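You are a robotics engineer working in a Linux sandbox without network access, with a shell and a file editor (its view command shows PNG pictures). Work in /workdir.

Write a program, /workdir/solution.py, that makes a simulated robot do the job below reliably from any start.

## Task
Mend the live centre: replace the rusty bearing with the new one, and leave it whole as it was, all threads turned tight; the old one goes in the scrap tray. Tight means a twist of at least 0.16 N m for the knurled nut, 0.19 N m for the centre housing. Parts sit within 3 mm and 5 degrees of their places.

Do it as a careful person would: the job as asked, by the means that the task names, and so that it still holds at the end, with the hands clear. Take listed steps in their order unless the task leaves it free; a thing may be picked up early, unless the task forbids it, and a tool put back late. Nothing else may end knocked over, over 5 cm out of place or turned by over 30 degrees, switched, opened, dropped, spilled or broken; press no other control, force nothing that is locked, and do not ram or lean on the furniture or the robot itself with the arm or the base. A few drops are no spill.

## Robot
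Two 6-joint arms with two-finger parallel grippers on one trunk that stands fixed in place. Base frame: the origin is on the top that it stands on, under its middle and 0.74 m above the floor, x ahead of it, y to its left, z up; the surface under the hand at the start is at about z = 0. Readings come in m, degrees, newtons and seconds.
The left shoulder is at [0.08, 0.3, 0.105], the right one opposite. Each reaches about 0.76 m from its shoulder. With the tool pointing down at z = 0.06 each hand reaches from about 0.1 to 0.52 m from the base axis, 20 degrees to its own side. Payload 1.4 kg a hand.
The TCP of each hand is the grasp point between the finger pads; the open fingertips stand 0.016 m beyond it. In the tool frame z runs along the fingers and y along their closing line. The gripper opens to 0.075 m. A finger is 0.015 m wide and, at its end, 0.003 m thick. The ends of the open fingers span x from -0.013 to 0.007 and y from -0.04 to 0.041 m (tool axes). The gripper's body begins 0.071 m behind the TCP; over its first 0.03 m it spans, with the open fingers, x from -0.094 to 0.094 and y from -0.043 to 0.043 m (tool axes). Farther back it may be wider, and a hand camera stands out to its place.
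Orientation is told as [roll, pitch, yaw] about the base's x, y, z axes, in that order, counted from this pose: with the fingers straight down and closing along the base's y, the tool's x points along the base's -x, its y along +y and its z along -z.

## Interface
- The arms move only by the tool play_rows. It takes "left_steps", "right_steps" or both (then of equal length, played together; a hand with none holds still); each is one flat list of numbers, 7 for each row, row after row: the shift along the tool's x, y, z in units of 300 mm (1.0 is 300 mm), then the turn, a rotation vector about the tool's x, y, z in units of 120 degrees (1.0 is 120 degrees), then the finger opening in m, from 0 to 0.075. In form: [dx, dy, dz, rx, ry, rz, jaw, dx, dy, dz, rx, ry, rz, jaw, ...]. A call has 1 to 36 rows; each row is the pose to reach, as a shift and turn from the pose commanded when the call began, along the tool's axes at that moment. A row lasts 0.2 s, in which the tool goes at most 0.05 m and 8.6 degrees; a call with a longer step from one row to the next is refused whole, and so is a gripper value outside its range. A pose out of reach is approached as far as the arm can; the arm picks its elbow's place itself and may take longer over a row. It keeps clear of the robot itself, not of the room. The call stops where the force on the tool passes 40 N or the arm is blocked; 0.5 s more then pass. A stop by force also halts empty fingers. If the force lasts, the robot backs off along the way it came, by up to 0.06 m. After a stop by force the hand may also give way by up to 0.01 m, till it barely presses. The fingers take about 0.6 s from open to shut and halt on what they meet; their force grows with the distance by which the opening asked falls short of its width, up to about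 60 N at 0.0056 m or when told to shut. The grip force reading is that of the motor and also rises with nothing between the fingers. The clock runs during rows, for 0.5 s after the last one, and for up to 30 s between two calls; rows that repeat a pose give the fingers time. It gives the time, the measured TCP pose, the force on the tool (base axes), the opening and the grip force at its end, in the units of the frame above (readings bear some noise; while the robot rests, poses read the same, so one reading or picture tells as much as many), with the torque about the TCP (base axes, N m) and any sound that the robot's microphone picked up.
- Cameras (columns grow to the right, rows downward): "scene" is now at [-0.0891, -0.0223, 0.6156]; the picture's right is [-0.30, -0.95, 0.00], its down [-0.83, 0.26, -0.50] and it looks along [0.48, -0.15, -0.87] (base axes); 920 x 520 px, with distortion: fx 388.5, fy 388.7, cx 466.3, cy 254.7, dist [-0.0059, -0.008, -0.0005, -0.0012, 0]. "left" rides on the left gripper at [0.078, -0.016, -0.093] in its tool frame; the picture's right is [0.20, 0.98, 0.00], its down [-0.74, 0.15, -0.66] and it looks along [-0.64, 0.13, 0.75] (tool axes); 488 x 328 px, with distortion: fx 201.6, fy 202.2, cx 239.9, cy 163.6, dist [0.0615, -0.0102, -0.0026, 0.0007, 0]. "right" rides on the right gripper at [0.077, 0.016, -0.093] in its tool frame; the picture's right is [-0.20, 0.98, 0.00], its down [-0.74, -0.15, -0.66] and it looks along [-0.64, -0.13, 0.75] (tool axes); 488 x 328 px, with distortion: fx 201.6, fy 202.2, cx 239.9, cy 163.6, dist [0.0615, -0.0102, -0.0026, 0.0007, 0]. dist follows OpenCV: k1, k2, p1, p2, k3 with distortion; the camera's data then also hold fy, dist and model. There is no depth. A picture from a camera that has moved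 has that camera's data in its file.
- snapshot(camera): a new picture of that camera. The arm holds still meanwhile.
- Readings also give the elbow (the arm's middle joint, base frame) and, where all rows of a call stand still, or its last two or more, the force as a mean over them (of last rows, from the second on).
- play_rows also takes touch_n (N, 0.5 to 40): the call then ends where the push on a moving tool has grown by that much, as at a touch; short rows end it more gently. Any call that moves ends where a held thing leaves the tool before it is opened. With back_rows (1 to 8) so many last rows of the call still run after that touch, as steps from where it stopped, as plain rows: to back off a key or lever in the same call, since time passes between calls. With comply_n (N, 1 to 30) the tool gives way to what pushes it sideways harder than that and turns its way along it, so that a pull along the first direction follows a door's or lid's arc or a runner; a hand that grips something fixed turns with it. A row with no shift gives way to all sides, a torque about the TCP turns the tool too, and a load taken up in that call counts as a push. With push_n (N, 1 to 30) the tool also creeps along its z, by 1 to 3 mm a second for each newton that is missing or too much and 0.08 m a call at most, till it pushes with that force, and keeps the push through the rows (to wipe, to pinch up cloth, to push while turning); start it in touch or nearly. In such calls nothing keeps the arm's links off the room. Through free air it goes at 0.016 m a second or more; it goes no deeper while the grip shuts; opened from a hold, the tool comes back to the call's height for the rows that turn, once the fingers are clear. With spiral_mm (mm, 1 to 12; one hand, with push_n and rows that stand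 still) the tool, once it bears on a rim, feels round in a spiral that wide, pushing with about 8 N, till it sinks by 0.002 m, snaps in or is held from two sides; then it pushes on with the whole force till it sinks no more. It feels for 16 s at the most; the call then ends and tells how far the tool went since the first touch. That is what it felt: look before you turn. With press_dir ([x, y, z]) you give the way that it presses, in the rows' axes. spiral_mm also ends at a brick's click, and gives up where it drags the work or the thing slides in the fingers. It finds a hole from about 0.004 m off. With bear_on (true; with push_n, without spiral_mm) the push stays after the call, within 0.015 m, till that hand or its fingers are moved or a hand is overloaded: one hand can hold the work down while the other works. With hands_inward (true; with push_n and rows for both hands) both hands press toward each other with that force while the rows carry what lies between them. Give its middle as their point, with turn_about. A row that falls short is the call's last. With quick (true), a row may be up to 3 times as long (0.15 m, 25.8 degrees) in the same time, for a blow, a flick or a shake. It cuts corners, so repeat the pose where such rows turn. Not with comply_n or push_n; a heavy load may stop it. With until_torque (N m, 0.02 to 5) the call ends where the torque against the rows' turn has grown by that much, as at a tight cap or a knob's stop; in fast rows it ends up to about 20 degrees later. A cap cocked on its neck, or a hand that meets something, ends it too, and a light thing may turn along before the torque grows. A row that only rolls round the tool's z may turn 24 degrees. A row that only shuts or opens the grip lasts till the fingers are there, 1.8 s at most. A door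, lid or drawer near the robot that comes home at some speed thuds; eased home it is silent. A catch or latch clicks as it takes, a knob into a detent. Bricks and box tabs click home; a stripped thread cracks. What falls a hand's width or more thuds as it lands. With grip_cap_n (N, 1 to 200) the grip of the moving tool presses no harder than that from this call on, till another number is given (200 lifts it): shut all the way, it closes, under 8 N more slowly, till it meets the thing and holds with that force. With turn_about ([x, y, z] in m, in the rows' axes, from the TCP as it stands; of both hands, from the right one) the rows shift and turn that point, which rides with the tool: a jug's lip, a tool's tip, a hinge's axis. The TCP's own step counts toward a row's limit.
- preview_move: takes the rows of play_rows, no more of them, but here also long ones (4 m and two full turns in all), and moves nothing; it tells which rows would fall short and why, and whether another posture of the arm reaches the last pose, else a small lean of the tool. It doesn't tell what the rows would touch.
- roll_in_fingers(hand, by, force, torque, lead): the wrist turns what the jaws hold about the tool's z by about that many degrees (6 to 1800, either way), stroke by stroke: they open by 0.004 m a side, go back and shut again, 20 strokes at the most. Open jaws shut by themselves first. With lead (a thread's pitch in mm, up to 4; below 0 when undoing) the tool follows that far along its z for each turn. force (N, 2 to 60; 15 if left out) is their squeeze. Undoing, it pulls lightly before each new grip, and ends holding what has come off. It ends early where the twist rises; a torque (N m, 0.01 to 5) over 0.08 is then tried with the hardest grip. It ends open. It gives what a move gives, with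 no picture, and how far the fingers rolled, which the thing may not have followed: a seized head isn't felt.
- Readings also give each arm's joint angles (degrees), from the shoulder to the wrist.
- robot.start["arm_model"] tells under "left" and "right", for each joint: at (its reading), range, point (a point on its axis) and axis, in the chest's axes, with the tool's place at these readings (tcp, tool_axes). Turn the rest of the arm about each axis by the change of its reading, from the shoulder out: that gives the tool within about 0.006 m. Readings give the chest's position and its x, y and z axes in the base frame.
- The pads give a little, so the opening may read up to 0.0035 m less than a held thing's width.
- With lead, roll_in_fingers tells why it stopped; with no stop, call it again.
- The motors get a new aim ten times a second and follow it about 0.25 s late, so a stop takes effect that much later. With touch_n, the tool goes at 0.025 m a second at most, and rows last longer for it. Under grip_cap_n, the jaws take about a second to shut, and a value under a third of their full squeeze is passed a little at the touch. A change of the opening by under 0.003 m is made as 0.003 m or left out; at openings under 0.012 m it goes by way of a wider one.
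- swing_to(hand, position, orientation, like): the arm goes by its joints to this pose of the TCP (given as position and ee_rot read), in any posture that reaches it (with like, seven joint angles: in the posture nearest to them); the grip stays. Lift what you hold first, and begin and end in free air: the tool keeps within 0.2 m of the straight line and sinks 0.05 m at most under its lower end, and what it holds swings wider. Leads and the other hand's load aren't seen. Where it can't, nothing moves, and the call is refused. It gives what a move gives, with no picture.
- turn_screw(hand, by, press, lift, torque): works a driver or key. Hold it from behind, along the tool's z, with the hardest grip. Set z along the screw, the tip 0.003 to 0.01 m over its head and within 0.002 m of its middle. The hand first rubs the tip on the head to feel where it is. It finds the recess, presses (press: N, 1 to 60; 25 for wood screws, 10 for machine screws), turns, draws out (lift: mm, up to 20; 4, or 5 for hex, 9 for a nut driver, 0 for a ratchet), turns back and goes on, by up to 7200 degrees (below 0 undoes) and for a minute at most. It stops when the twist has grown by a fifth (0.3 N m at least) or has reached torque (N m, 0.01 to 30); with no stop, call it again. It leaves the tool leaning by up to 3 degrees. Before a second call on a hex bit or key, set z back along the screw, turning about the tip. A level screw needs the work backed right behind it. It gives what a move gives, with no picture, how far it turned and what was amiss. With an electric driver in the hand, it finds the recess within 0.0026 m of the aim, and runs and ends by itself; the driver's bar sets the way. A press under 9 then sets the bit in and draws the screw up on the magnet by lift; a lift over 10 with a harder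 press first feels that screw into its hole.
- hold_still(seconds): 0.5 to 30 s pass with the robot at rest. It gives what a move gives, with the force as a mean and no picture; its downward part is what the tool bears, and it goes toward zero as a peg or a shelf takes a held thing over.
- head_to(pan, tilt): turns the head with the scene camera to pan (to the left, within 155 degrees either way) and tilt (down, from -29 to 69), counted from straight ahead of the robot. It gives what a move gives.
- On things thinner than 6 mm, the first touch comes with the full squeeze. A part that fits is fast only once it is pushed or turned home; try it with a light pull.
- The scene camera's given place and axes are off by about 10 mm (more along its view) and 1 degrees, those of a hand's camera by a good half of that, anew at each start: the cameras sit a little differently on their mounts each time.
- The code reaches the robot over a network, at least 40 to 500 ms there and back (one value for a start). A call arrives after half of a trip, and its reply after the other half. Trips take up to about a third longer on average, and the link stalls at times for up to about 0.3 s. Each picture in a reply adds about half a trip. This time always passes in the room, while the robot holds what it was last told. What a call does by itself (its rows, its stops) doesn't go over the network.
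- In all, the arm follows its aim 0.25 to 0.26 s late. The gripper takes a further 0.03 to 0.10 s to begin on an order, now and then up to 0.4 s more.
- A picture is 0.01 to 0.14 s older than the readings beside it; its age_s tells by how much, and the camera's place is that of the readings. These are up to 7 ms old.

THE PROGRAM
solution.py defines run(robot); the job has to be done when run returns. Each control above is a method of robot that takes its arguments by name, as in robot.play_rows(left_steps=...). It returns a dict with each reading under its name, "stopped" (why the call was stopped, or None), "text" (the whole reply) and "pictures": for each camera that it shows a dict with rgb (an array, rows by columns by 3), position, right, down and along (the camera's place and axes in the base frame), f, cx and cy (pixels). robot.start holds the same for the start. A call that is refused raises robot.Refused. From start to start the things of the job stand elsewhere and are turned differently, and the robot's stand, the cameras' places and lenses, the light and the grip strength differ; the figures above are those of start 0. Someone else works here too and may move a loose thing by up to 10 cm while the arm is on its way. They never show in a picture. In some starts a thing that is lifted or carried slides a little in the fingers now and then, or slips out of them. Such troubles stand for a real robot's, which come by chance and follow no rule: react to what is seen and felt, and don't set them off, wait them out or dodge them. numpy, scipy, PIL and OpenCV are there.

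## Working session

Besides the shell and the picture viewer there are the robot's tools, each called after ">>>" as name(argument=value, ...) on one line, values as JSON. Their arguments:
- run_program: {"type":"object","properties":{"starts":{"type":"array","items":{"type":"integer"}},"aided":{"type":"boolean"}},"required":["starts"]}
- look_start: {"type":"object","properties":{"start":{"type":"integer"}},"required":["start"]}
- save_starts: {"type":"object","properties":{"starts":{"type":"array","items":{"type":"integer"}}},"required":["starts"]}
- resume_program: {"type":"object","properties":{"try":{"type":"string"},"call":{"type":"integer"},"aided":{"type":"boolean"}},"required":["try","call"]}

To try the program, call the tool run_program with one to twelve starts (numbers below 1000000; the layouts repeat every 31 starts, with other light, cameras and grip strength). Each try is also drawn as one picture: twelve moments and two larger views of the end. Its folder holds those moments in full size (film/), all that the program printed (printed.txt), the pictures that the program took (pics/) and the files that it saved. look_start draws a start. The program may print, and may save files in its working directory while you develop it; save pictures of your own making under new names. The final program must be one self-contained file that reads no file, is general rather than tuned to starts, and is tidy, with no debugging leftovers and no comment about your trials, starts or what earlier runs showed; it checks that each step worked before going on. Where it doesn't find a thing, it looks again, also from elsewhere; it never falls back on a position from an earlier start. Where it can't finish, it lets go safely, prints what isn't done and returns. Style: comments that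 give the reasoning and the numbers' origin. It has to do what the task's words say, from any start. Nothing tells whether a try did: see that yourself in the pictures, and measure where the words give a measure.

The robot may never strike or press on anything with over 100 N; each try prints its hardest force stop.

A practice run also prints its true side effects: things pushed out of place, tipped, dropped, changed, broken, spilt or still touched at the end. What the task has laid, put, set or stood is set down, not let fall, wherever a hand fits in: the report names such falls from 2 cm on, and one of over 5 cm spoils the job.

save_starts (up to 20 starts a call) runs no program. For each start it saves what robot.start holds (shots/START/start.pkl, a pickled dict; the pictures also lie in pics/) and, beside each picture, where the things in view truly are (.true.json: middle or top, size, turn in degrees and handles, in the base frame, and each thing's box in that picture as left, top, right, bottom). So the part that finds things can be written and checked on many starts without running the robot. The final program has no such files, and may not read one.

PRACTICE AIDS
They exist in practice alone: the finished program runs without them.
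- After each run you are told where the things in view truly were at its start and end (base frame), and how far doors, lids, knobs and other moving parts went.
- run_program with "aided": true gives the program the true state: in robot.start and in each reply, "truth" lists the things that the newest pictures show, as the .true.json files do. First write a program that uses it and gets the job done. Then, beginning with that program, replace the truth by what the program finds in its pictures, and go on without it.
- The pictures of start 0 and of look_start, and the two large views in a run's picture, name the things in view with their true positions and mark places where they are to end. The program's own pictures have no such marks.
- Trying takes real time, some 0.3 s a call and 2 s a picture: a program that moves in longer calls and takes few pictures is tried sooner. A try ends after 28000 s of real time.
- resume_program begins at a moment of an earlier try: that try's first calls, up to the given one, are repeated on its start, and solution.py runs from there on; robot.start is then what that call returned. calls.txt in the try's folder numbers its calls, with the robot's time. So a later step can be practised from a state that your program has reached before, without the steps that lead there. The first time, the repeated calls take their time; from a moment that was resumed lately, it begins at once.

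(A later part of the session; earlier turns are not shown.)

```bash
cd /workdir; cat dev/vis1.py; cat dev/m1.py; cat dev/e6.py
```

```text
import numpy as np, cv2, pickle, json, glob
from scipy.spatial.transform import Rotation as Rot
UP=np.array([0,0,1.]); R0=np.diag([-1.,1,-1])
def rotv(v): return cv2.Rodrigues(np.asarray(v,float))[0]
def vecof(R): return Rot.from_matrix(R).as_rotvec()
def rot_of(e): return Rot.from_euler('xyz',e,degrees=True).as_matrix()@R0
def rz(d): return rotv([0,0,np.radians(d)])
def T(R,p):
    M=np.eye(4); M[:3,:3]=R; M[:3,3]=p; return M
def inv(M): return T(M[:3,:3].T,-M[:3,:3].T@M[:3,3])
def app(M,P): return np.asarray(P)@M[:3,:3].T+M[:3,3]
def nudge(x): return T(rotv(x[3:6]),x[:3])
class View:
    def __init__(s,c):
        u,_,v=np.linalg.svd(np.array([c['right'],c['down'],c['along']],float).T); s.pose=T(u@v,c['position'])
        s.f=np.array([c['f'],c.get('fy',c['f'])]); s.c=np.array([c['cx'],c['cy']]); s.d=np.array(c['dist'],float); s.rgb=c['rgb']; s.img=cv2.GaussianBlur(s.rgb.astype(np.float32),(0,0),0.6)
    def px(s,X):
        xy=X[...,:2]/np.maximum(X[...,2:],1e-3); x,y=xy[...,0],xy[...,1]; r=np.minimum(x*x+y*y,3); k1,k2,p1,p2,k3=s.d; g=1+r*(k1+r*(k2+r*k3))
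        return np.stack([x*g+2*p1*x*y+p2*(r+2*x*x),y*g+p1*(r+2*y*y)+2*p2*x*y],-1)*s.f+s.c
    def rays(s,uv):
        K=np.array([[s.f[0],0,s.c[0]],[0,s.f[1],s.c[1]],[0,0,1]])
        n=cv2.undistortPointsIter(np.asarray(uv,float).reshape(-1,1,2),K,s.d,None,None,(3,30,1e-10)).reshape(-1,2); return np.c_[n,np.ones(len(n))]
    def at(s,uv,img=None):
        uv=uv.astype(np.float32); sh=uv.shape[:-1]; uv=uv.reshape(sh[0],-1,2); img=s.img if img is None else img
        return cv2.remap(img,uv[...,0],uv[...,1],cv2.INTER_LINEAR,borderMode=cv2.BORDER_REPLICATE).reshape(sh+img.shape[2:])
    def inside(s,uv,m=2): return (uv[:,0]>m)&(uv[:,1]>m)&(uv[:,0]<s.rgb.shape[1]-1-m)&(uv[:,1]<s.rgb.shape[0]-1-m)
    def edges(s,uv,n,pol,reach):
        t=np.arange(-reach-1,reach+1.01,0.5); tan=n[:,::-1]*[1,-1]
        prof=sum(s.at(uv[:,None]+n[:,None]*t[None,:,None]+k*tan[:,None]) for k in(-1,0,1))/3
        g=prof[:,2:]-prof[:,:-2]; t=t[1:-1]
        sc=np.where(pol[:,None]==0,np.sqrt((g*g).mean(2)),pol[:,None]*g.mean(2))
        pk=(sc[:,1:-1]>=sc[:,:-2])&(sc[:,1:-1]>sc[:,2:])
        k=np.argmax(np.where(pk,np.sqrt(np.maximum(sc[:,1:-1],0))*np.exp(-(t[1:-1]/reach)**2),-1),1)+1; i=np.arange(len(uv))
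        a,b,c=sc[i,k-1],sc[i,k],sc[i,k+1]
        off=t[k]+0.25*(a-c)/np.minimum(a-2*b+c,-1e-6)
        ok=pk[i,k-1]&(b>2.5)
        return np.where(ok,off,0),np.where(ok,b,0)
def normals(v,X,Tn,Out):
    uv=v.px(X); t=v.px(X+1e-4*Tn)-uv; n=t[:,::-1]*[1,-1]; n/=np.linalg.norm(n,axis=1)[:,None]+1e-12
    return uv,n*np.where(((v.px(X+1e-4*Out)-uv)*n).sum(1)<0,-1,1)[:,None]
def seg(a,b,out,n,pol=1,m=0.1):
    a=np.array(a,float); b=np.array(b,float); t=np.linspace(m,1-m,n)[:,None]
    return np.c_[a+(b-a)*t,np.tile((b-a)/np.linalg.norm(b-a),(n,1)),np.tile(out,(n,1)),np.full(n,pol)]
def big(rgb,k): return cv2.resize(rgb,None,fx=k,fy=k,interpolation=cv2.INTER_CUBIC)
def dots(im,uv,k,col=(255,0,255),r=1):
    for a in np.round(((np.asarray(uv)+0.5)*k-0.5)*16).astype(np.int32).reshape(-1,2): cv2.circle(im,(int(a[0]),int(a[1])),int(16*r),col,-1,cv2.LINE_AA,4)
def save(im,p='/tmp/a.png'): cv2.imwrite(p,im[:,:,::-1])
def grid(ims,cols):
    h=max(i.shape[0] for i in ims); w=max(i.shape[1] for i in ims); W=np.zeros((h*((len(ims)+cols-1)//cols),w*cols,3),np.uint8)
    for k,i in enumerate(ims): W[(k//cols)*h:(k//cols)*h+i.shape[0],(k%cols)*w:(k%cols)*w+i.shape[1]]=i
    return W
def bundle(items,model,g,gsig,reaches,free=True,verbose=False,xsig=None):
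    """items: dict(v, M0 (camera pose in model frame), x); model(g,item,M)->samples(N,10), visible"""
    g=np.array(g,float); g0=g.copy(); ng=len(g)
    for reach in reaches:
        Hg=np.diag(1/np.array(gsig)**2); bg=-(g-g0)/np.array(gsig)**2; keep=[]
        for it in items:
            v=it['v']; M=it['M0']@nudge(it['x']); S,vis=model(g,it,M); W=inv(M)
            uv,n=normals(v,app(W,S[:,:3]),S[:,3:6]@W[:3,:3].T,S[:,6:9]@W[:3,:3].T); vis=vis&v.inside(uv)
            off,st=v.edges(uv,n,S[:,9],reach); w=vis*np.minimum(st/10,1)/(1+(off/(0.25*reach+0.1))**2)/0.5**2
            f=lambda x,P: (v.px(app(inv(it['M0']@nudge(x)),P))*n).sum(1)
            f0=f(it['x'],S[:,:3]); Jx=np.array([(f(it['x']+1e-6*e,S[:,:3])-f0)/1e-6 for e in np.eye(6)]).T
            Jg=np.array([(f(it['x'],model(g+1e-6*e,it,M)[0][:,:3])-f0)/1e-6 for e in np.eye(ng)]).T if free else np.zeros((len(w),ng))
            P=np.diag(1/np.array(xsig)**2); A=Jx.T*w@Jx+P; B=Jx.T*w@Jg; bx=Jx.T*w@off-P@it['x']; Ai=np.linalg.inv(A)
            Hg+=Jg.T*w@Jg-B.T@Ai@B; bg+=Jg.T*w@off-B.T@Ai@bx; keep.append((Ai,B,bx))
            it.update(uv=uv,n=n,off=off,vis=vis,st=st,cov=Ai,good=np.mean(((np.abs(off)<0.6)&(st>0))[vis]) if vis.any() else 0)
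        dg=np.linalg.solve(Hg,bg) if free else np.zeros(ng); g+=dg
        for it,(Ai,B,bx) in zip(items,keep): it['x']=it['x']+Ai@(bx-B@dg)
        if verbose: print(reach,np.mean([i['good'] for i in items]).round(3))
    return g,np.sqrt(np.diag(np.linalg.inv(Hg)))
def show(it,k=3,crop=None):
    im=big(it['v'].rgb,k); m=it['vis']; dots(im,it['uv'][m],k); dots(im,(it['uv']+it['n']*it['off'][:,None])[m&(it['st']>0)],k,(0,255,0))
    return im if crop is None else im[crop[1]*k:crop[3]*k,crop[0]*k:crop[2]*k]
def search(v,S,M,cands,gap=2.0,cap=0.5,prior=None):
    W=inv(M); X=app(W,S[:,:3]); uv,n=normals(v,X,S[:,3:6]@W[:3,:3].T,S[:,6:9]@W[:3,:3].T)
    L=np.log(cv2.GaussianBlur(v.img.mean(2),(0,0),0.4*gap)+12); out=[]
    for c in np.array_split(cands,len(cands)//2000+1):
        q=v.px((X[None]-c[:,None,:3])@Rot.from_rotvec(c[:,3:]).as_matrix())
        d=v.at(q+gap*n,L)-v.at(q-gap*n,L); d=np.where(S[:,9]==0,np.abs(d),d*S[:,9])
        out.append(np.clip(d,-cap,cap).mean(1)/cap)
    out=np.concatenate(out); k=np.argmax(out-(0 if prior is None else prior)); return cands[k].copy(),out[k]
def lattice(*ax): return np.stack(np.meshgrid(*[np.atleast_1d(a) for a in ax],indexing='ij'),-1).reshape(-1,len(ax)).astype(float)
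FG=np.array([5.12,2.83,7.6,-10.86,21.89,-45,-7.72,-42.84,1.54,16,0.02])/1000
def finger_edges(opening):
    h=opening/2; S=[]; xs,yo,ye,ze,yf,zf,xc,xd,yd,zt,yi=FG
    for sg in(1,-1):
        m=np.array([1,sg,1]); P=lambda x,y,z:np.array([x,sg*(h+y),z])
        A=P(xs,yo,zt); B=P(xs,yi,zt); C=P(xc,yi,zt); D=P(xd,yd,-0.025); E=P(xs,ye,ze); F=P(xs,yf,zf)
        S+=[seg(A,E,m*[0,1,0],10),seg(E,F,m*[0,1,0],14),seg(A,B,[0,0,1],3,m=0.35),seg(B,C,m*[0,-1,0],4,m=0.25),seg(C,D,m*[0,-1,0],14)]
    return np.vstack(S)
def mount(d,side):
    v=View(d['pictures'][side]); it=dict(v=v,M0=inv(T(rot_of(d[side+'_ee_rot']),d[side+'_position']))@v.pose)
    S=finger_edges(d[side+'_opening']); it['x'],_=search(v,S,it['M0'],lattice(np.arange(-.014,.0141,.0015),np.arange(-.014,.0141,.0015),np.arange(-.024,.0241,.003),0,0,0))
    bundle([it],lambda g,i,M:(S,np.ones(len(S),bool)),[0],[1],[5,4,3,2,2],free=False,xsig=[.004,.004,.008]+[.006]*3)
    return it['M0']@nudge(it['x'])
def finger_mask(v,Mt,opening,grow=3):
    m=np.zeros(v.rgb.shape[:2],np.uint8); h=opening/2
    for sg in(1,-1):
        for P in([(5,3,16),(5,0,16),(-8,0,16),(5,7.6,-11),(-43,1.5,-25),(5,0,-25)],[(5,7.6,-11),(5,0,-11),(-43,1.5,-25),(6,30,-60),(6,0,-60),(-60,3,-60)]):
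            P=np.array(P)/1000; P[:,1]=sg*(h+P[:,1]); cv2.fillConvexPoly(m,cv2.convexHull(v.px(app(inv(Mt),P)).round().astype(np.int32)),1)
    return cv2.dilate(m,np.ones((2*grow+1,)*2,np.uint8)).astype(np.float32)
def behind_cyl(P,C,r,z0,z1,c=(0,0)):
    d=C-P; o=P[:,:2]-c; a=(d[:,:2]**2).sum(1); b=(o*d[:,:2]).sum(1); q=b*b-a*((o*o).sum(1)-r*r); s=np.sqrt(np.maximum(q,0))
    dz=np.where(np.abs(d[:,2])<1e-9,1e-9,d[:,2]); ta,tb=(z0-P[:,2])/dz,(z1-P[:,2])/dz
    lo=np.maximum.reduce([(-b-s)/a,np.minimum(ta,tb),np.zeros(len(P))]); hi=np.minimum.reduce([(-b+s)/a,np.maximum(ta,tb),np.ones(len(P))])
    return (q>0)&(hi-lo>0.004)
def behind_box(P,C,lo,hi):
    d=C-P+1e-12; a,b=(np.array(lo)-P)/d,(np.array(hi)-P)/d
    return np.minimum(np.maximum(a,b).min(1),1)-np.maximum(np.minimum(a,b).max(1),0)>0.004
def arc(C,r,z,a0,a1,n,out,pol,c=(0,0)):
    """a from the side that faces the camera; out=(radial,vertical)"""
    a=np.arctan2(C[1]-c[1],C[0]-c[0])+np.radians(np.linspace(a0,a1,n)); e=np.c_[np.cos(a),np.sin(a),0*a]
    return np.c_[e*r+[c[0],c[1],z],np.cross(UP,e),e*out[0]+UP*out[1],np.full(n,pol)]
def flanks(C,r,z0,z1,n,pol,c=(0,0)):
    d=C[:2]-c; a=np.arctan2(d[1],d[0]); b=np.arccos(min(r/np.linalg.norm(d),1)); S=[]
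    for t in(a+b,a-b):
        e=np.array([np.cos(t),np.sin(t),0]); S.append(seg(e*r+[c[0],c[1],z0],e*r+[c[0],c[1],z1],e,n,pol))
    return np.vstack(S)
def box_edges(C,a,b,zt,zb,n,pol):
    S=[]
    for k,e in enumerate(([1,0,0],[0,1,0],[-1,0,0],[0,-1,0])):
        e=np.array(e,float); t=np.cross(UP,e); h,l=(a,b) if k%2==0 else (b,a); z=zb if C@e>h else zt
        S.append(seg(e*h-t*l+UP*z,e*h+t*l+UP*z,e,n,pol,0.06))
    return np.vstack(S)
import sys; sys.path.insert(0,'/workdir/dev')
import vis1 as V, pickle, numpy as np, cv2
D=pickle.load(open('runs/007_start2/log.pkl','rb')); Mt=V.mount(D['start'],'right'); del D['log']
L=pickle.load(open('runs/010_start2/log.pkl','rb'))['log']
S=[l for l in L if l['tag']=='snap']
H=np.array([0.19,-0.11,0]); F=V.T(np.eye(3),H)
def pmodel(g,it,M):
    C=M[:3,3]; S=np.vstack([V.box_edges(C,.045,.062,.01,0,16,1),V.box_edges(C,.026,.032,.034,.034,10,-1)])
    vis=~V.behind_cyl(S[:,:3],C,0.025,0.03,0.055)&~V.behind_cyl(S[:,:3],C,0.019,0.05,0.13)
    vis[:64]&=~V.behind_box(S[:64,:3],C,(-.028,-.034,0),(.028,.034,.036))
    return S,vis&(it['v'].at(it['v'].px(V.app(V.inv(M),S[:,:3])),it['mask'])<0.5)
out=[]
for k,l in enumerate(S):
    r=l['r']; v=V.View(l['pic']); Tt=V.T(V.rot_of(r['right_ee_rot']),r['right_position'])
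    it=dict(v=v,M0=V.inv(F)@Tt@Mt,mask=V.finger_mask(v,Mt,r['right_opening']))
    Sm,vis=pmodel(0,it,it['M0']); an=np.radians(np.arange(-6,6.1,.6))
    if vis.sum()<20: out.append(None); continue
    it['x'],sc=V.search(v,Sm[vis],it['M0'],V.lattice(0,0,[-.008,0,.008],an,an,np.radians([-6,-3,0,3,6])),gap=2.5)
    V.bundle([it],pmodel,[0],[1],[6,5,4,3,2,2],free=False,xsig=[.01]*3+[.06]*3)
    M=it['M0']@V.nudge(it['x']); Tr=M@V.inv(Mt); print(k,round(it['good'],2),(Tr[:3,3]*1000).round(1),np.sqrt(np.diag(it['cov']))[:3].round(4)*1000)
    out.append((l['pic'],M,r,l['truth']))
pickle.dump((Mt,out),open('/tmp/m1.pkl','wb'))
def rect(k,z0=0.02,z1=0.145,w=0.028,s=0.0001):
    pic,M,r,_=out[k]; v=V.View(pic); C=M[:3,3]; e=np.cross([0,0,1],C); e/=np.linalg.norm(e)
    a,z=np.meshgrid(np.arange(-w,w,s),np.arange(z1,z0,-s)); P=a[...,None]*e+z[...,None]*[0,0,1]
    uv=v.px(V.app(V.inv(M),P.reshape(-1,3))).reshape(a.shape+(2,)).astype(np.float32)
    im=cv2.remap(v.rgb,uv[...,0],uv[...,1],cv2.INTER_CUBIC)
    for zz in np.arange(z0,z1,0.005): y=int(round((z1-zz)/s)); cv2.line(im,(0,y),(30,y),(255,0,255),1); cv2.putText(im,f'{zz*1000:.0f}',(32,y+4),0,0.45,(255,0,255),1)
    for aa in np.arange(-.025,.0251,.005): x=int(round((aa+w)/s)); cv2.line(im,(x,0),(x,im.shape[0]),(0,255,255) if abs(aa)<1e-6 else (0,160,160),1) if abs(aa)<1e-6 else cv2.line(im,(x,0),(x,25),(0,255,255),1)
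    return im
V.save(V.grid([rect(2),rect(17),rect(20)],3))
import sys; sys.path.insert(0,'/workdir/dev')
import vis1 as V
KP=np.array([80,80,80,12,12,12.])
def tz(a,names):
    T=a.r.get('truth') or []
    say('   T:','; '.join(f"{t['name']} {t['centre']} sz{t['size'][0]} yaw{t['yaw']} tilt{t['tilt']} z{t['foot_top_z']}" for t in T if any(n in t['name'] for n in names)))
def pmodel(g,it,M):
    C=M[:3,3]; S=np.vstack([V.box_edges(C,.045,.062,.01,0,16,1),V.box_edges(C,.026,.032,.034,.034,10,-1)])
    vis=~V.behind_cyl(S[:,:3],C,0.025,0.03,0.055)&~V.behind_cyl(S[:,:3],C,0.019,0.05,0.13)
    vis[:64]&=~V.behind_box(S[:64,:3],C,(-.028,-.034,0),(.028,.034,.036))
    return S,vis&(it['v'].at(it['v'].px(V.app(V.inv(M),S[:,:3])),it['mask'])<0.5)
def run(robot):
    try: main(robot)
    finally: dump(robot)
def main(robot):
    D=pickle.load(open('/workdir/runs/007_start2/log.pkl','rb'))
    a=Arm(robot,'right',robot.hold_still(seconds=.5),D['start']); a.qc=D['log'][-1]['qc']; a.jaw=0.0
    Mt=V.mount(D['start'],'right'); H=np.array([0.19,-0.11,0]); F=V.T(np.eye(3),H); az=55.6; u=rz(az)[:,0]
    C=[np.eye(4)]
    def look():
        v=V.View(a.snap()['pictures']['right']); Tt=V.T(a.R,a.p)
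        it=dict(v=v,M0=V.inv(F)@C[0]@Tt@Mt,mask=V.finger_mask(v,Mt,a.get('opening')))
        S,vis=pmodel(0,it,it['M0']); an=np.radians(np.arange(-6,6.1,.6))
        it['x'],sc=V.search(v,S[vis],it['M0'],V.lattice(0,0,[-.008,0,.008],an,an,np.radians([-6,-3,0,3,6])),gap=2.5)
        V.bundle([it],pmodel,[0],[1],[6,5,4,3,2,2],free=False,xsig=[.01]*3+[.06]*3)
        Tr=F@it['M0']@V.nudge(it['x'])@V.inv(Mt); say('  look',round(sc,2),round(it['good'],2),((Tr[:3,3]-H)*1000).round(1),eul_of(Tr[:3,:3]).round(1))
        if it['good']>0.6: C[0]=Tr@V.inv(Tt)
    def rd(p,R):
        M=V.inv(C[0])@V.T(R,p); return M[:3,3],M[:3,:3]
    def go(p,R,fine=False,**kw):
        a.line(*rd(p,R),**kw)
        if fine: a.settle(*rd(p,R),tol=0.001,tries=2)
    P=np.array([0.12,0.04,0]); R=tool(80,33)
    a.line(a.p*[1,1,0]+UP*0.27,tool(az,35)); a.line(P+UP*0.27,R); a.line(P+UP*0.14,R,step=0.02)
    for z in(0.128,0.12,0.112,0.104):
        a.line(P+UP*z,R,hold=1,learn=False); tz(a,['housing'])
        if a.F[2]>-2: break
    a.grip(0.06); a.snap(); a.line(P+UP*0.2,R)
    a.lag=np.array([[.5,1,1.1,1.1,.9,1],[-.5,-1,-1.1,-1.1,-.9,-1]])
    a.line(H-u*0.06+UP*0.17,tool(az,25)); look()
    go(H-u*0.05+UP*0.10,tool(az,25)); look()
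    go(H-u*0.05+UP*0.15,tool(az,0)); go(H+UP*0.15,tool(az,0)); look()
    z=0.1335; go(H+UP*z,tool(az,0),True); look(); go(H+UP*z,tool(az,0),True)
    A=85
    def arc(y0,y1,z0,z1,n,**kw):
        return a.follow([rd(H+UP*(z0+(z1-z0)*t),tool(az+y0+(y1-y0)*t,0)) for t in np.r_[np.arange(1,n)/n,1-.3/n,1]],learn=False,**kw)
    arc(0,-A,z,z,4,jaw=0.05)
    last=None
    for i in range(20):
        a.grip(0.0)
        if i==0:
            for k in range(3): arc(-A+3*k,-A+3*k+3,z,z,1,hold=1,tag='break')
            arc(-A+9,A,z,z+0.0006,8,tag='turn')
        else: arc(-A,A,z,z+0.0006,8,tag='turn')
        a.grip(0.05); tz(a,['nut'])
        n=[t for t in a.r['truth'] if 'nut' in t['name']]
        if n:
            zz=n[0]['foot_top_z'][0]; z=zz+0.0185; last=(last or [])+[zz]
        if len(last or [])>4 and last[-1]<=last[-4]: arc(A,0,z,z,4); break
        arc(A,-A,z,z,8,tag='back')
    R=tool(az,0)
    spots=[(0.06+r*np.cos(np.radians(t)),-0.3+r*np.sin(np.radians(t)),t) for r,t in((.2,25),(.2,10),(.2,-5),(.2,85),(.25,85),(.2,100),(.24,-15))]
    for k,(name,zb) in enumerate((('nut',z-0.0185),('green',.106),('red',.097),('spacer',.089),('thrust',.077),('brass',.063),('rusty',.052))):
        z=zb+0.0175
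        go(H+UP*0.15,R,jaw=0.05); go(H+UP*z,R,step=0.02); look(); go(H+UP*z,R,True)
        a.grip(0.0,grip_cap_n=20); tz(a,['nut','seal','red','spacer','thrust','brass','rusty'])
        go(H+UP*0.155,R,step=0.01); look(); tz(a,[name])
        x,y,t=spots[k]; P=np.array([x,y,0]); go(P+UP*0.155,tool(t,0)); go(P+UP*0.03,tool(t,0)); go(P+UP*0.012,tool(t,0),step=0.004,learn=False)
        a.grip(0.05,grip_cap_n=200); go(P+UP*0.04,tool(t,0)); a.snap(); go(P+UP*0.15,tool(t,0))
    go(H+UP*0.15,R); look(); go(H-u*0.05+UP*0.15,tool(az,20)); look(); go(H-u*0.04+UP*0.11,tool(az,25)); look()
    a.swing(np.array([0.2,-0.45,0.25]),tool(-45,35)); a.snap('scene')
```

```bash
cd /workdir; cat dev/e9.py; echo ------; cat dev/e10.py; echo -----; cat dev/mont.py; ls shots/2 shots/2/pics; cat shots/2/pics/000_scene.true.json | head -80; ls runs/010_start2/pics | head -80
```

```text
import os
def run(robot):
    D=pickle.load(open('/workdir/runs/007_start2/log.pkl','rb'))
    a=Arm(robot,'right',D['start']); a.qc=D['log'][-1]['qc']; a.jaw=0.0; a.load=7.5; a.call('hold_still',seconds=.5)
    for l in D['log'][-14:]:
        if l['tag']!='snap': say(l['tag'],l['r']['right_position'],l['r']['right_ee_rot'])
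        else: say([(t['centre'],t['tilt'],t['foot_top_z']) for t in l['truth'] if 'hous' in t['name']])
    H=np.array([0.1905,-0.1125,0]); az=55.6; u=rotm('ZY',az,0)[:,0]; w=np.cross(UP,u); R=tool(az,35)
    a.settle(H+UP*0.262,R); a.snap(); a.snap('scene'); tz(a,'hous')
    for off in(0*u,0.004*u,-0.004*u,0.004*w,0*u):
        say('OFFSET',off*1000); a.settle(H+off+UP*0.262,R,tries=2); tz(a,'hous')
        for z in(0.24,0.215,0.19,0.175,0.165,0.16):
            a.line(H+off+UP*z,R,step=0.008,hold=2); tz(a,'hous')
            if a.p[2]>z+0.006: break
        a.snap('scene')
        if not off.any() and a.r["clock"]>115: break
        a.line(H+UP*0.262,R,step=0.012)
    a.line(a.p,a.R,load=0,hold=2); tz(a,'hous'); a.grip(0.045); tz(a,'hous')
    z=0.165; A=80
    def arc(y0,y1,z0,z1,n,**kw):
        t=np.r_[np.arange(1,n)/n,1-.3/n,1]
        return a.follow(a.k.ik(H+UP*(z0+(z1-z0)*t[:,None]),tool(az+y0+(y1-y0)*t,8)),**kw)
    a.line(H+UP*z,tool(az,8)); arc(0,A,z,z,4); a.snap(); tz(a,'hous')
    for i in range(10):
        a.grip(0.0,grip_cap_n=15); arc(A,-A,z,z-0.001,9,tag='turn',hold=2); tz(a,'hous'); lag=(a.qc-a.q)[5]; a.grip(0.04,grip_cap_n=200); arc(-A,A,z,z,7,tag='back'); z-=0.0006
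        if lag>1.8: break
    for step in range(3):
        a.grip(0.0)
        for k in range(6): arc(A-1.0*k,A-1.0*(k+1),z,z,1,hold=2,tag='tight'); tz(a,'hous')
        break
    a.grip(0.05); a.line(H+UP*0.25-u*0.03,tool(az,30)); a.snap('scene')
------
def run(robot):
    S=pickle.load(open('/workdir/shots/2/start.pkl','rb')); t0=robot.start['clock']; a=attach(robot,'right',S)
    az=55.6; u=rotm('ZY',az,0)[:,0]; w=np.cross(UP,u)
    def arc(y0,y1,z0,z1,n,**kw):
        t=np.r_[np.arange(1,n)/n,1-.3/n,1] if n>1 else np.ones(1)
        return a.follow(a.k.ik(H+UP*(z0+(z1-z0)*t[:,None]),tool(az+y0+(y1-y0)*t,tilt)),**kw)
    def tighten(name,A,z,n):
        a.grip(0.0,grip_cap_n=200)
        for k in range(n): arc(A-0.7*k,A-0.7*(k+1),z,z,1,hold=2,tag='tight'); tz(a,name)
    if t0<200:
        H=np.array([0.1915,-0.1125,0]); tilt=8; z=0.165; A=85; arc(-A,A,z,z,8,jaw=0.04)
        for i in range(8):
            a.grip(0.0,grip_cap_n=25); arc(A,-A,z,z-0.001,8,tag='turn',hold=2); tz(a,'hous'); lag=(a.qc-a.q)[5]; a.grip(0.04,grip_cap_n=200); arc(-A,A,z,z,8,tag='back',hold=2); z-=0.0006
            if lag>1.9: break
        tighten('hous',A,z,14); a.grip(0.05); a.line(H+UP*0.25-u*0.03,tool(az,30)); a.snap('scene')
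    elif t0<300:
        H=np.array([0.1935,-0.1108,0]); tilt=0; A=100; R=tool(az,0)
        for off in(0.003*w,-0.003*u,0.002*u,-0.002*w,0.001*w,0*u):
            say('OFFSET',off*1000); a.settle(H+off+UP*0.149,R); tz(a,'nut'); a.line(H+off+UP*0.136,R,step=0.004,hold=2); tz(a,'nut')
            if off.any(): a.line(H+off+UP*0.149,tool(az+4,0),step=0.005)
        z=0.137; arc(0,-A,z,z,8,tag='turn',hold=2); tz(a,'nut')
        for i in range(13):
            a.grip(0.045,grip_cap_n=200); arc(-A,A,z,z,9,tag='back'); z-=0.0008
            a.grip(0.0,grip_cap_n=20); arc(A,-A,z,z-0.001,9,tag='turn',hold=2); tz(a,'nut'); lag=(a.qc-a.q)[5]
            if lag>1.9: break
        a.grip(0.045,grip_cap_n=200); arc(-A,A,z,z,9,tag='back',hold=2); tighten('nut',A,z,16); a.grip(0.05); a.line(H+UP*0.2-u*0.03,tool(az,25)); a.snap('scene')
    else:
        H=np.array([0.1935,-0.1108,0]); R=tool(az,0)
        for off in(0*u,0.002*w,-0.002*u,0.002*u,-0.003*w,0.003*u,-0.003*u,0.004*w):
            say('OFFSET',off*1000); a.settle(H+off+UP*0.156,R); tz(a,'rusty')
            for z in(0.143,0.128,0.10):
                a.line(H+off+UP*z,R,step=0.005,hold=2); tz(a,'rusty')
                if a.p[2]>z+0.003: break
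            a.line(H+off+UP*0.156,R,step=0.01)
-----
import sys
from PIL import Image, ImageDraw
def mont(files,out,cols=2,scale=2,crop=None):
    ims=[Image.open(f).convert('RGB') for f in files]
    if crop: ims=[i.crop(crop) for i in ims]
    ims=[i.resize((int(i.width*scale),int(i.height*scale)),Image.LANCZOS) for i in ims]
    w=max(i.width for i in ims); h=max(i.height for i in ims)
    W=Image.new('RGB',(w*cols,h*((len(ims)+cols-1)//cols)))
    for k,i in enumerate(ims):
        ImageDraw.Draw(i).text((3,3),files[k].split('/')[-1],fill=(255,255,0))
        W.paste(i,((k%cols)*w,(k//cols)*h))
    W.save(out)
if __name__=='__main__':
    crop=None; a=sys.argv[1:]
    if a[0].startswith('crop='): crop=tuple(int(x) for x in a.pop(0)[5:].split(','))
    mont(a[2:],'/tmp/a.png',int(a[0]),float(a[1]),crop)
shots/2:
pics
start.pkl

shots/2/pics:
000_left.json
000_left.png
000_left.true.json
000_right.json
000_right.png
000_right.true.json
000_scene.json
000_scene.png
000_scene.true.json
{"time_s": 0.0, "things": [{"name": "new bearing", "centre": [0.187, 0.076, 0.006], "size": [0.035, 0.035, 0.011], "yaw": 82.0, "tilt": 0, "foot_top_z": [0.0, 0.011], "box": [360, 378, 382, 401]}, {"name": "centre housing", "centre": [0.19, -0.11, 0.124], "size": [0.047, 0.047, 0.156], "yaw": -90.0, "tilt": 0, "foot_top_z": [0.046, 0.202], "box": [465, 295, 498, 366]}, {"name": "scrap", "top": [0.2, -0.44, 0.004], "size": [0.124, 0.094], "yaw": -88.0}, {"name": "scrap tray", "centre": [0.2, -0.44, 0.013], "size": [0.13, 0.1, 0.025], "yaw": -88.0, "tilt": 0, "foot_top_z": [0.0, 0.025], "box": [601, 288, 670, 344]}, {"name": "leaflet", "centre": [0.391, -0.203, 0.133], "size": [0.42, 0.193, 0.265], "yaw": -94.0, "tilt": 0, "foot_top_z": [0.0, 0.265], "box": [376, 136, 617, 319]}]}078_scene.json
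078_scene.png
087_right.json
087_right.png
091_right.json
091_right.png
093_right.json
093_right.png
096_right.json
096_right.png
101_right.json
101_right.png
187_right.json
187_right.png
194_right.json
194_right.png
201_right.json
201_right.png
205_right.json
205_right.png
209_right.json
209_right.png
216_right.json
216_right.png
220_right.json
220_right.png
227_right.json
227_right.png
233_right.json
233_right.png
238_right.json
238_right.png
243_right.json
243_right.png
249_right.json
249_right.png
254_right.json
254_right.png
259_right.json
259_right.png
266_right.json
266_right.png
270_right.json
270_right.png
276_right.json
276_right.png
283_right.json
283_right.png
```

View /workdir/start0/pics/000_scene.png

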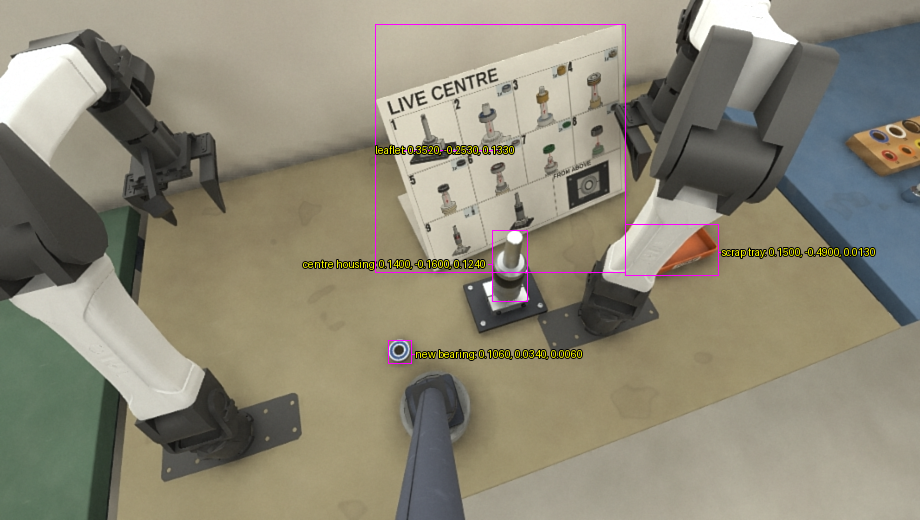

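```bash
cd /workdir; python3 dev/mont.py 4 1 runs/010_start2/pics/{087,091,093,096,101,187,194,201,205,209,216,220,227,233,238,243}_right.png; cp /tmp/a.png /tmp/a1.png; python3 dev/mont.py 4 1 runs/010_start2/pics/{249,254,259,266,270,276,283}_right.png $(ls runs/010_start2/pics/*_right.png | tail -9); cp /tmp/a.png /tmp/a2.png; ls runs/010_start2/pics | wc -l
```

```text
48
```

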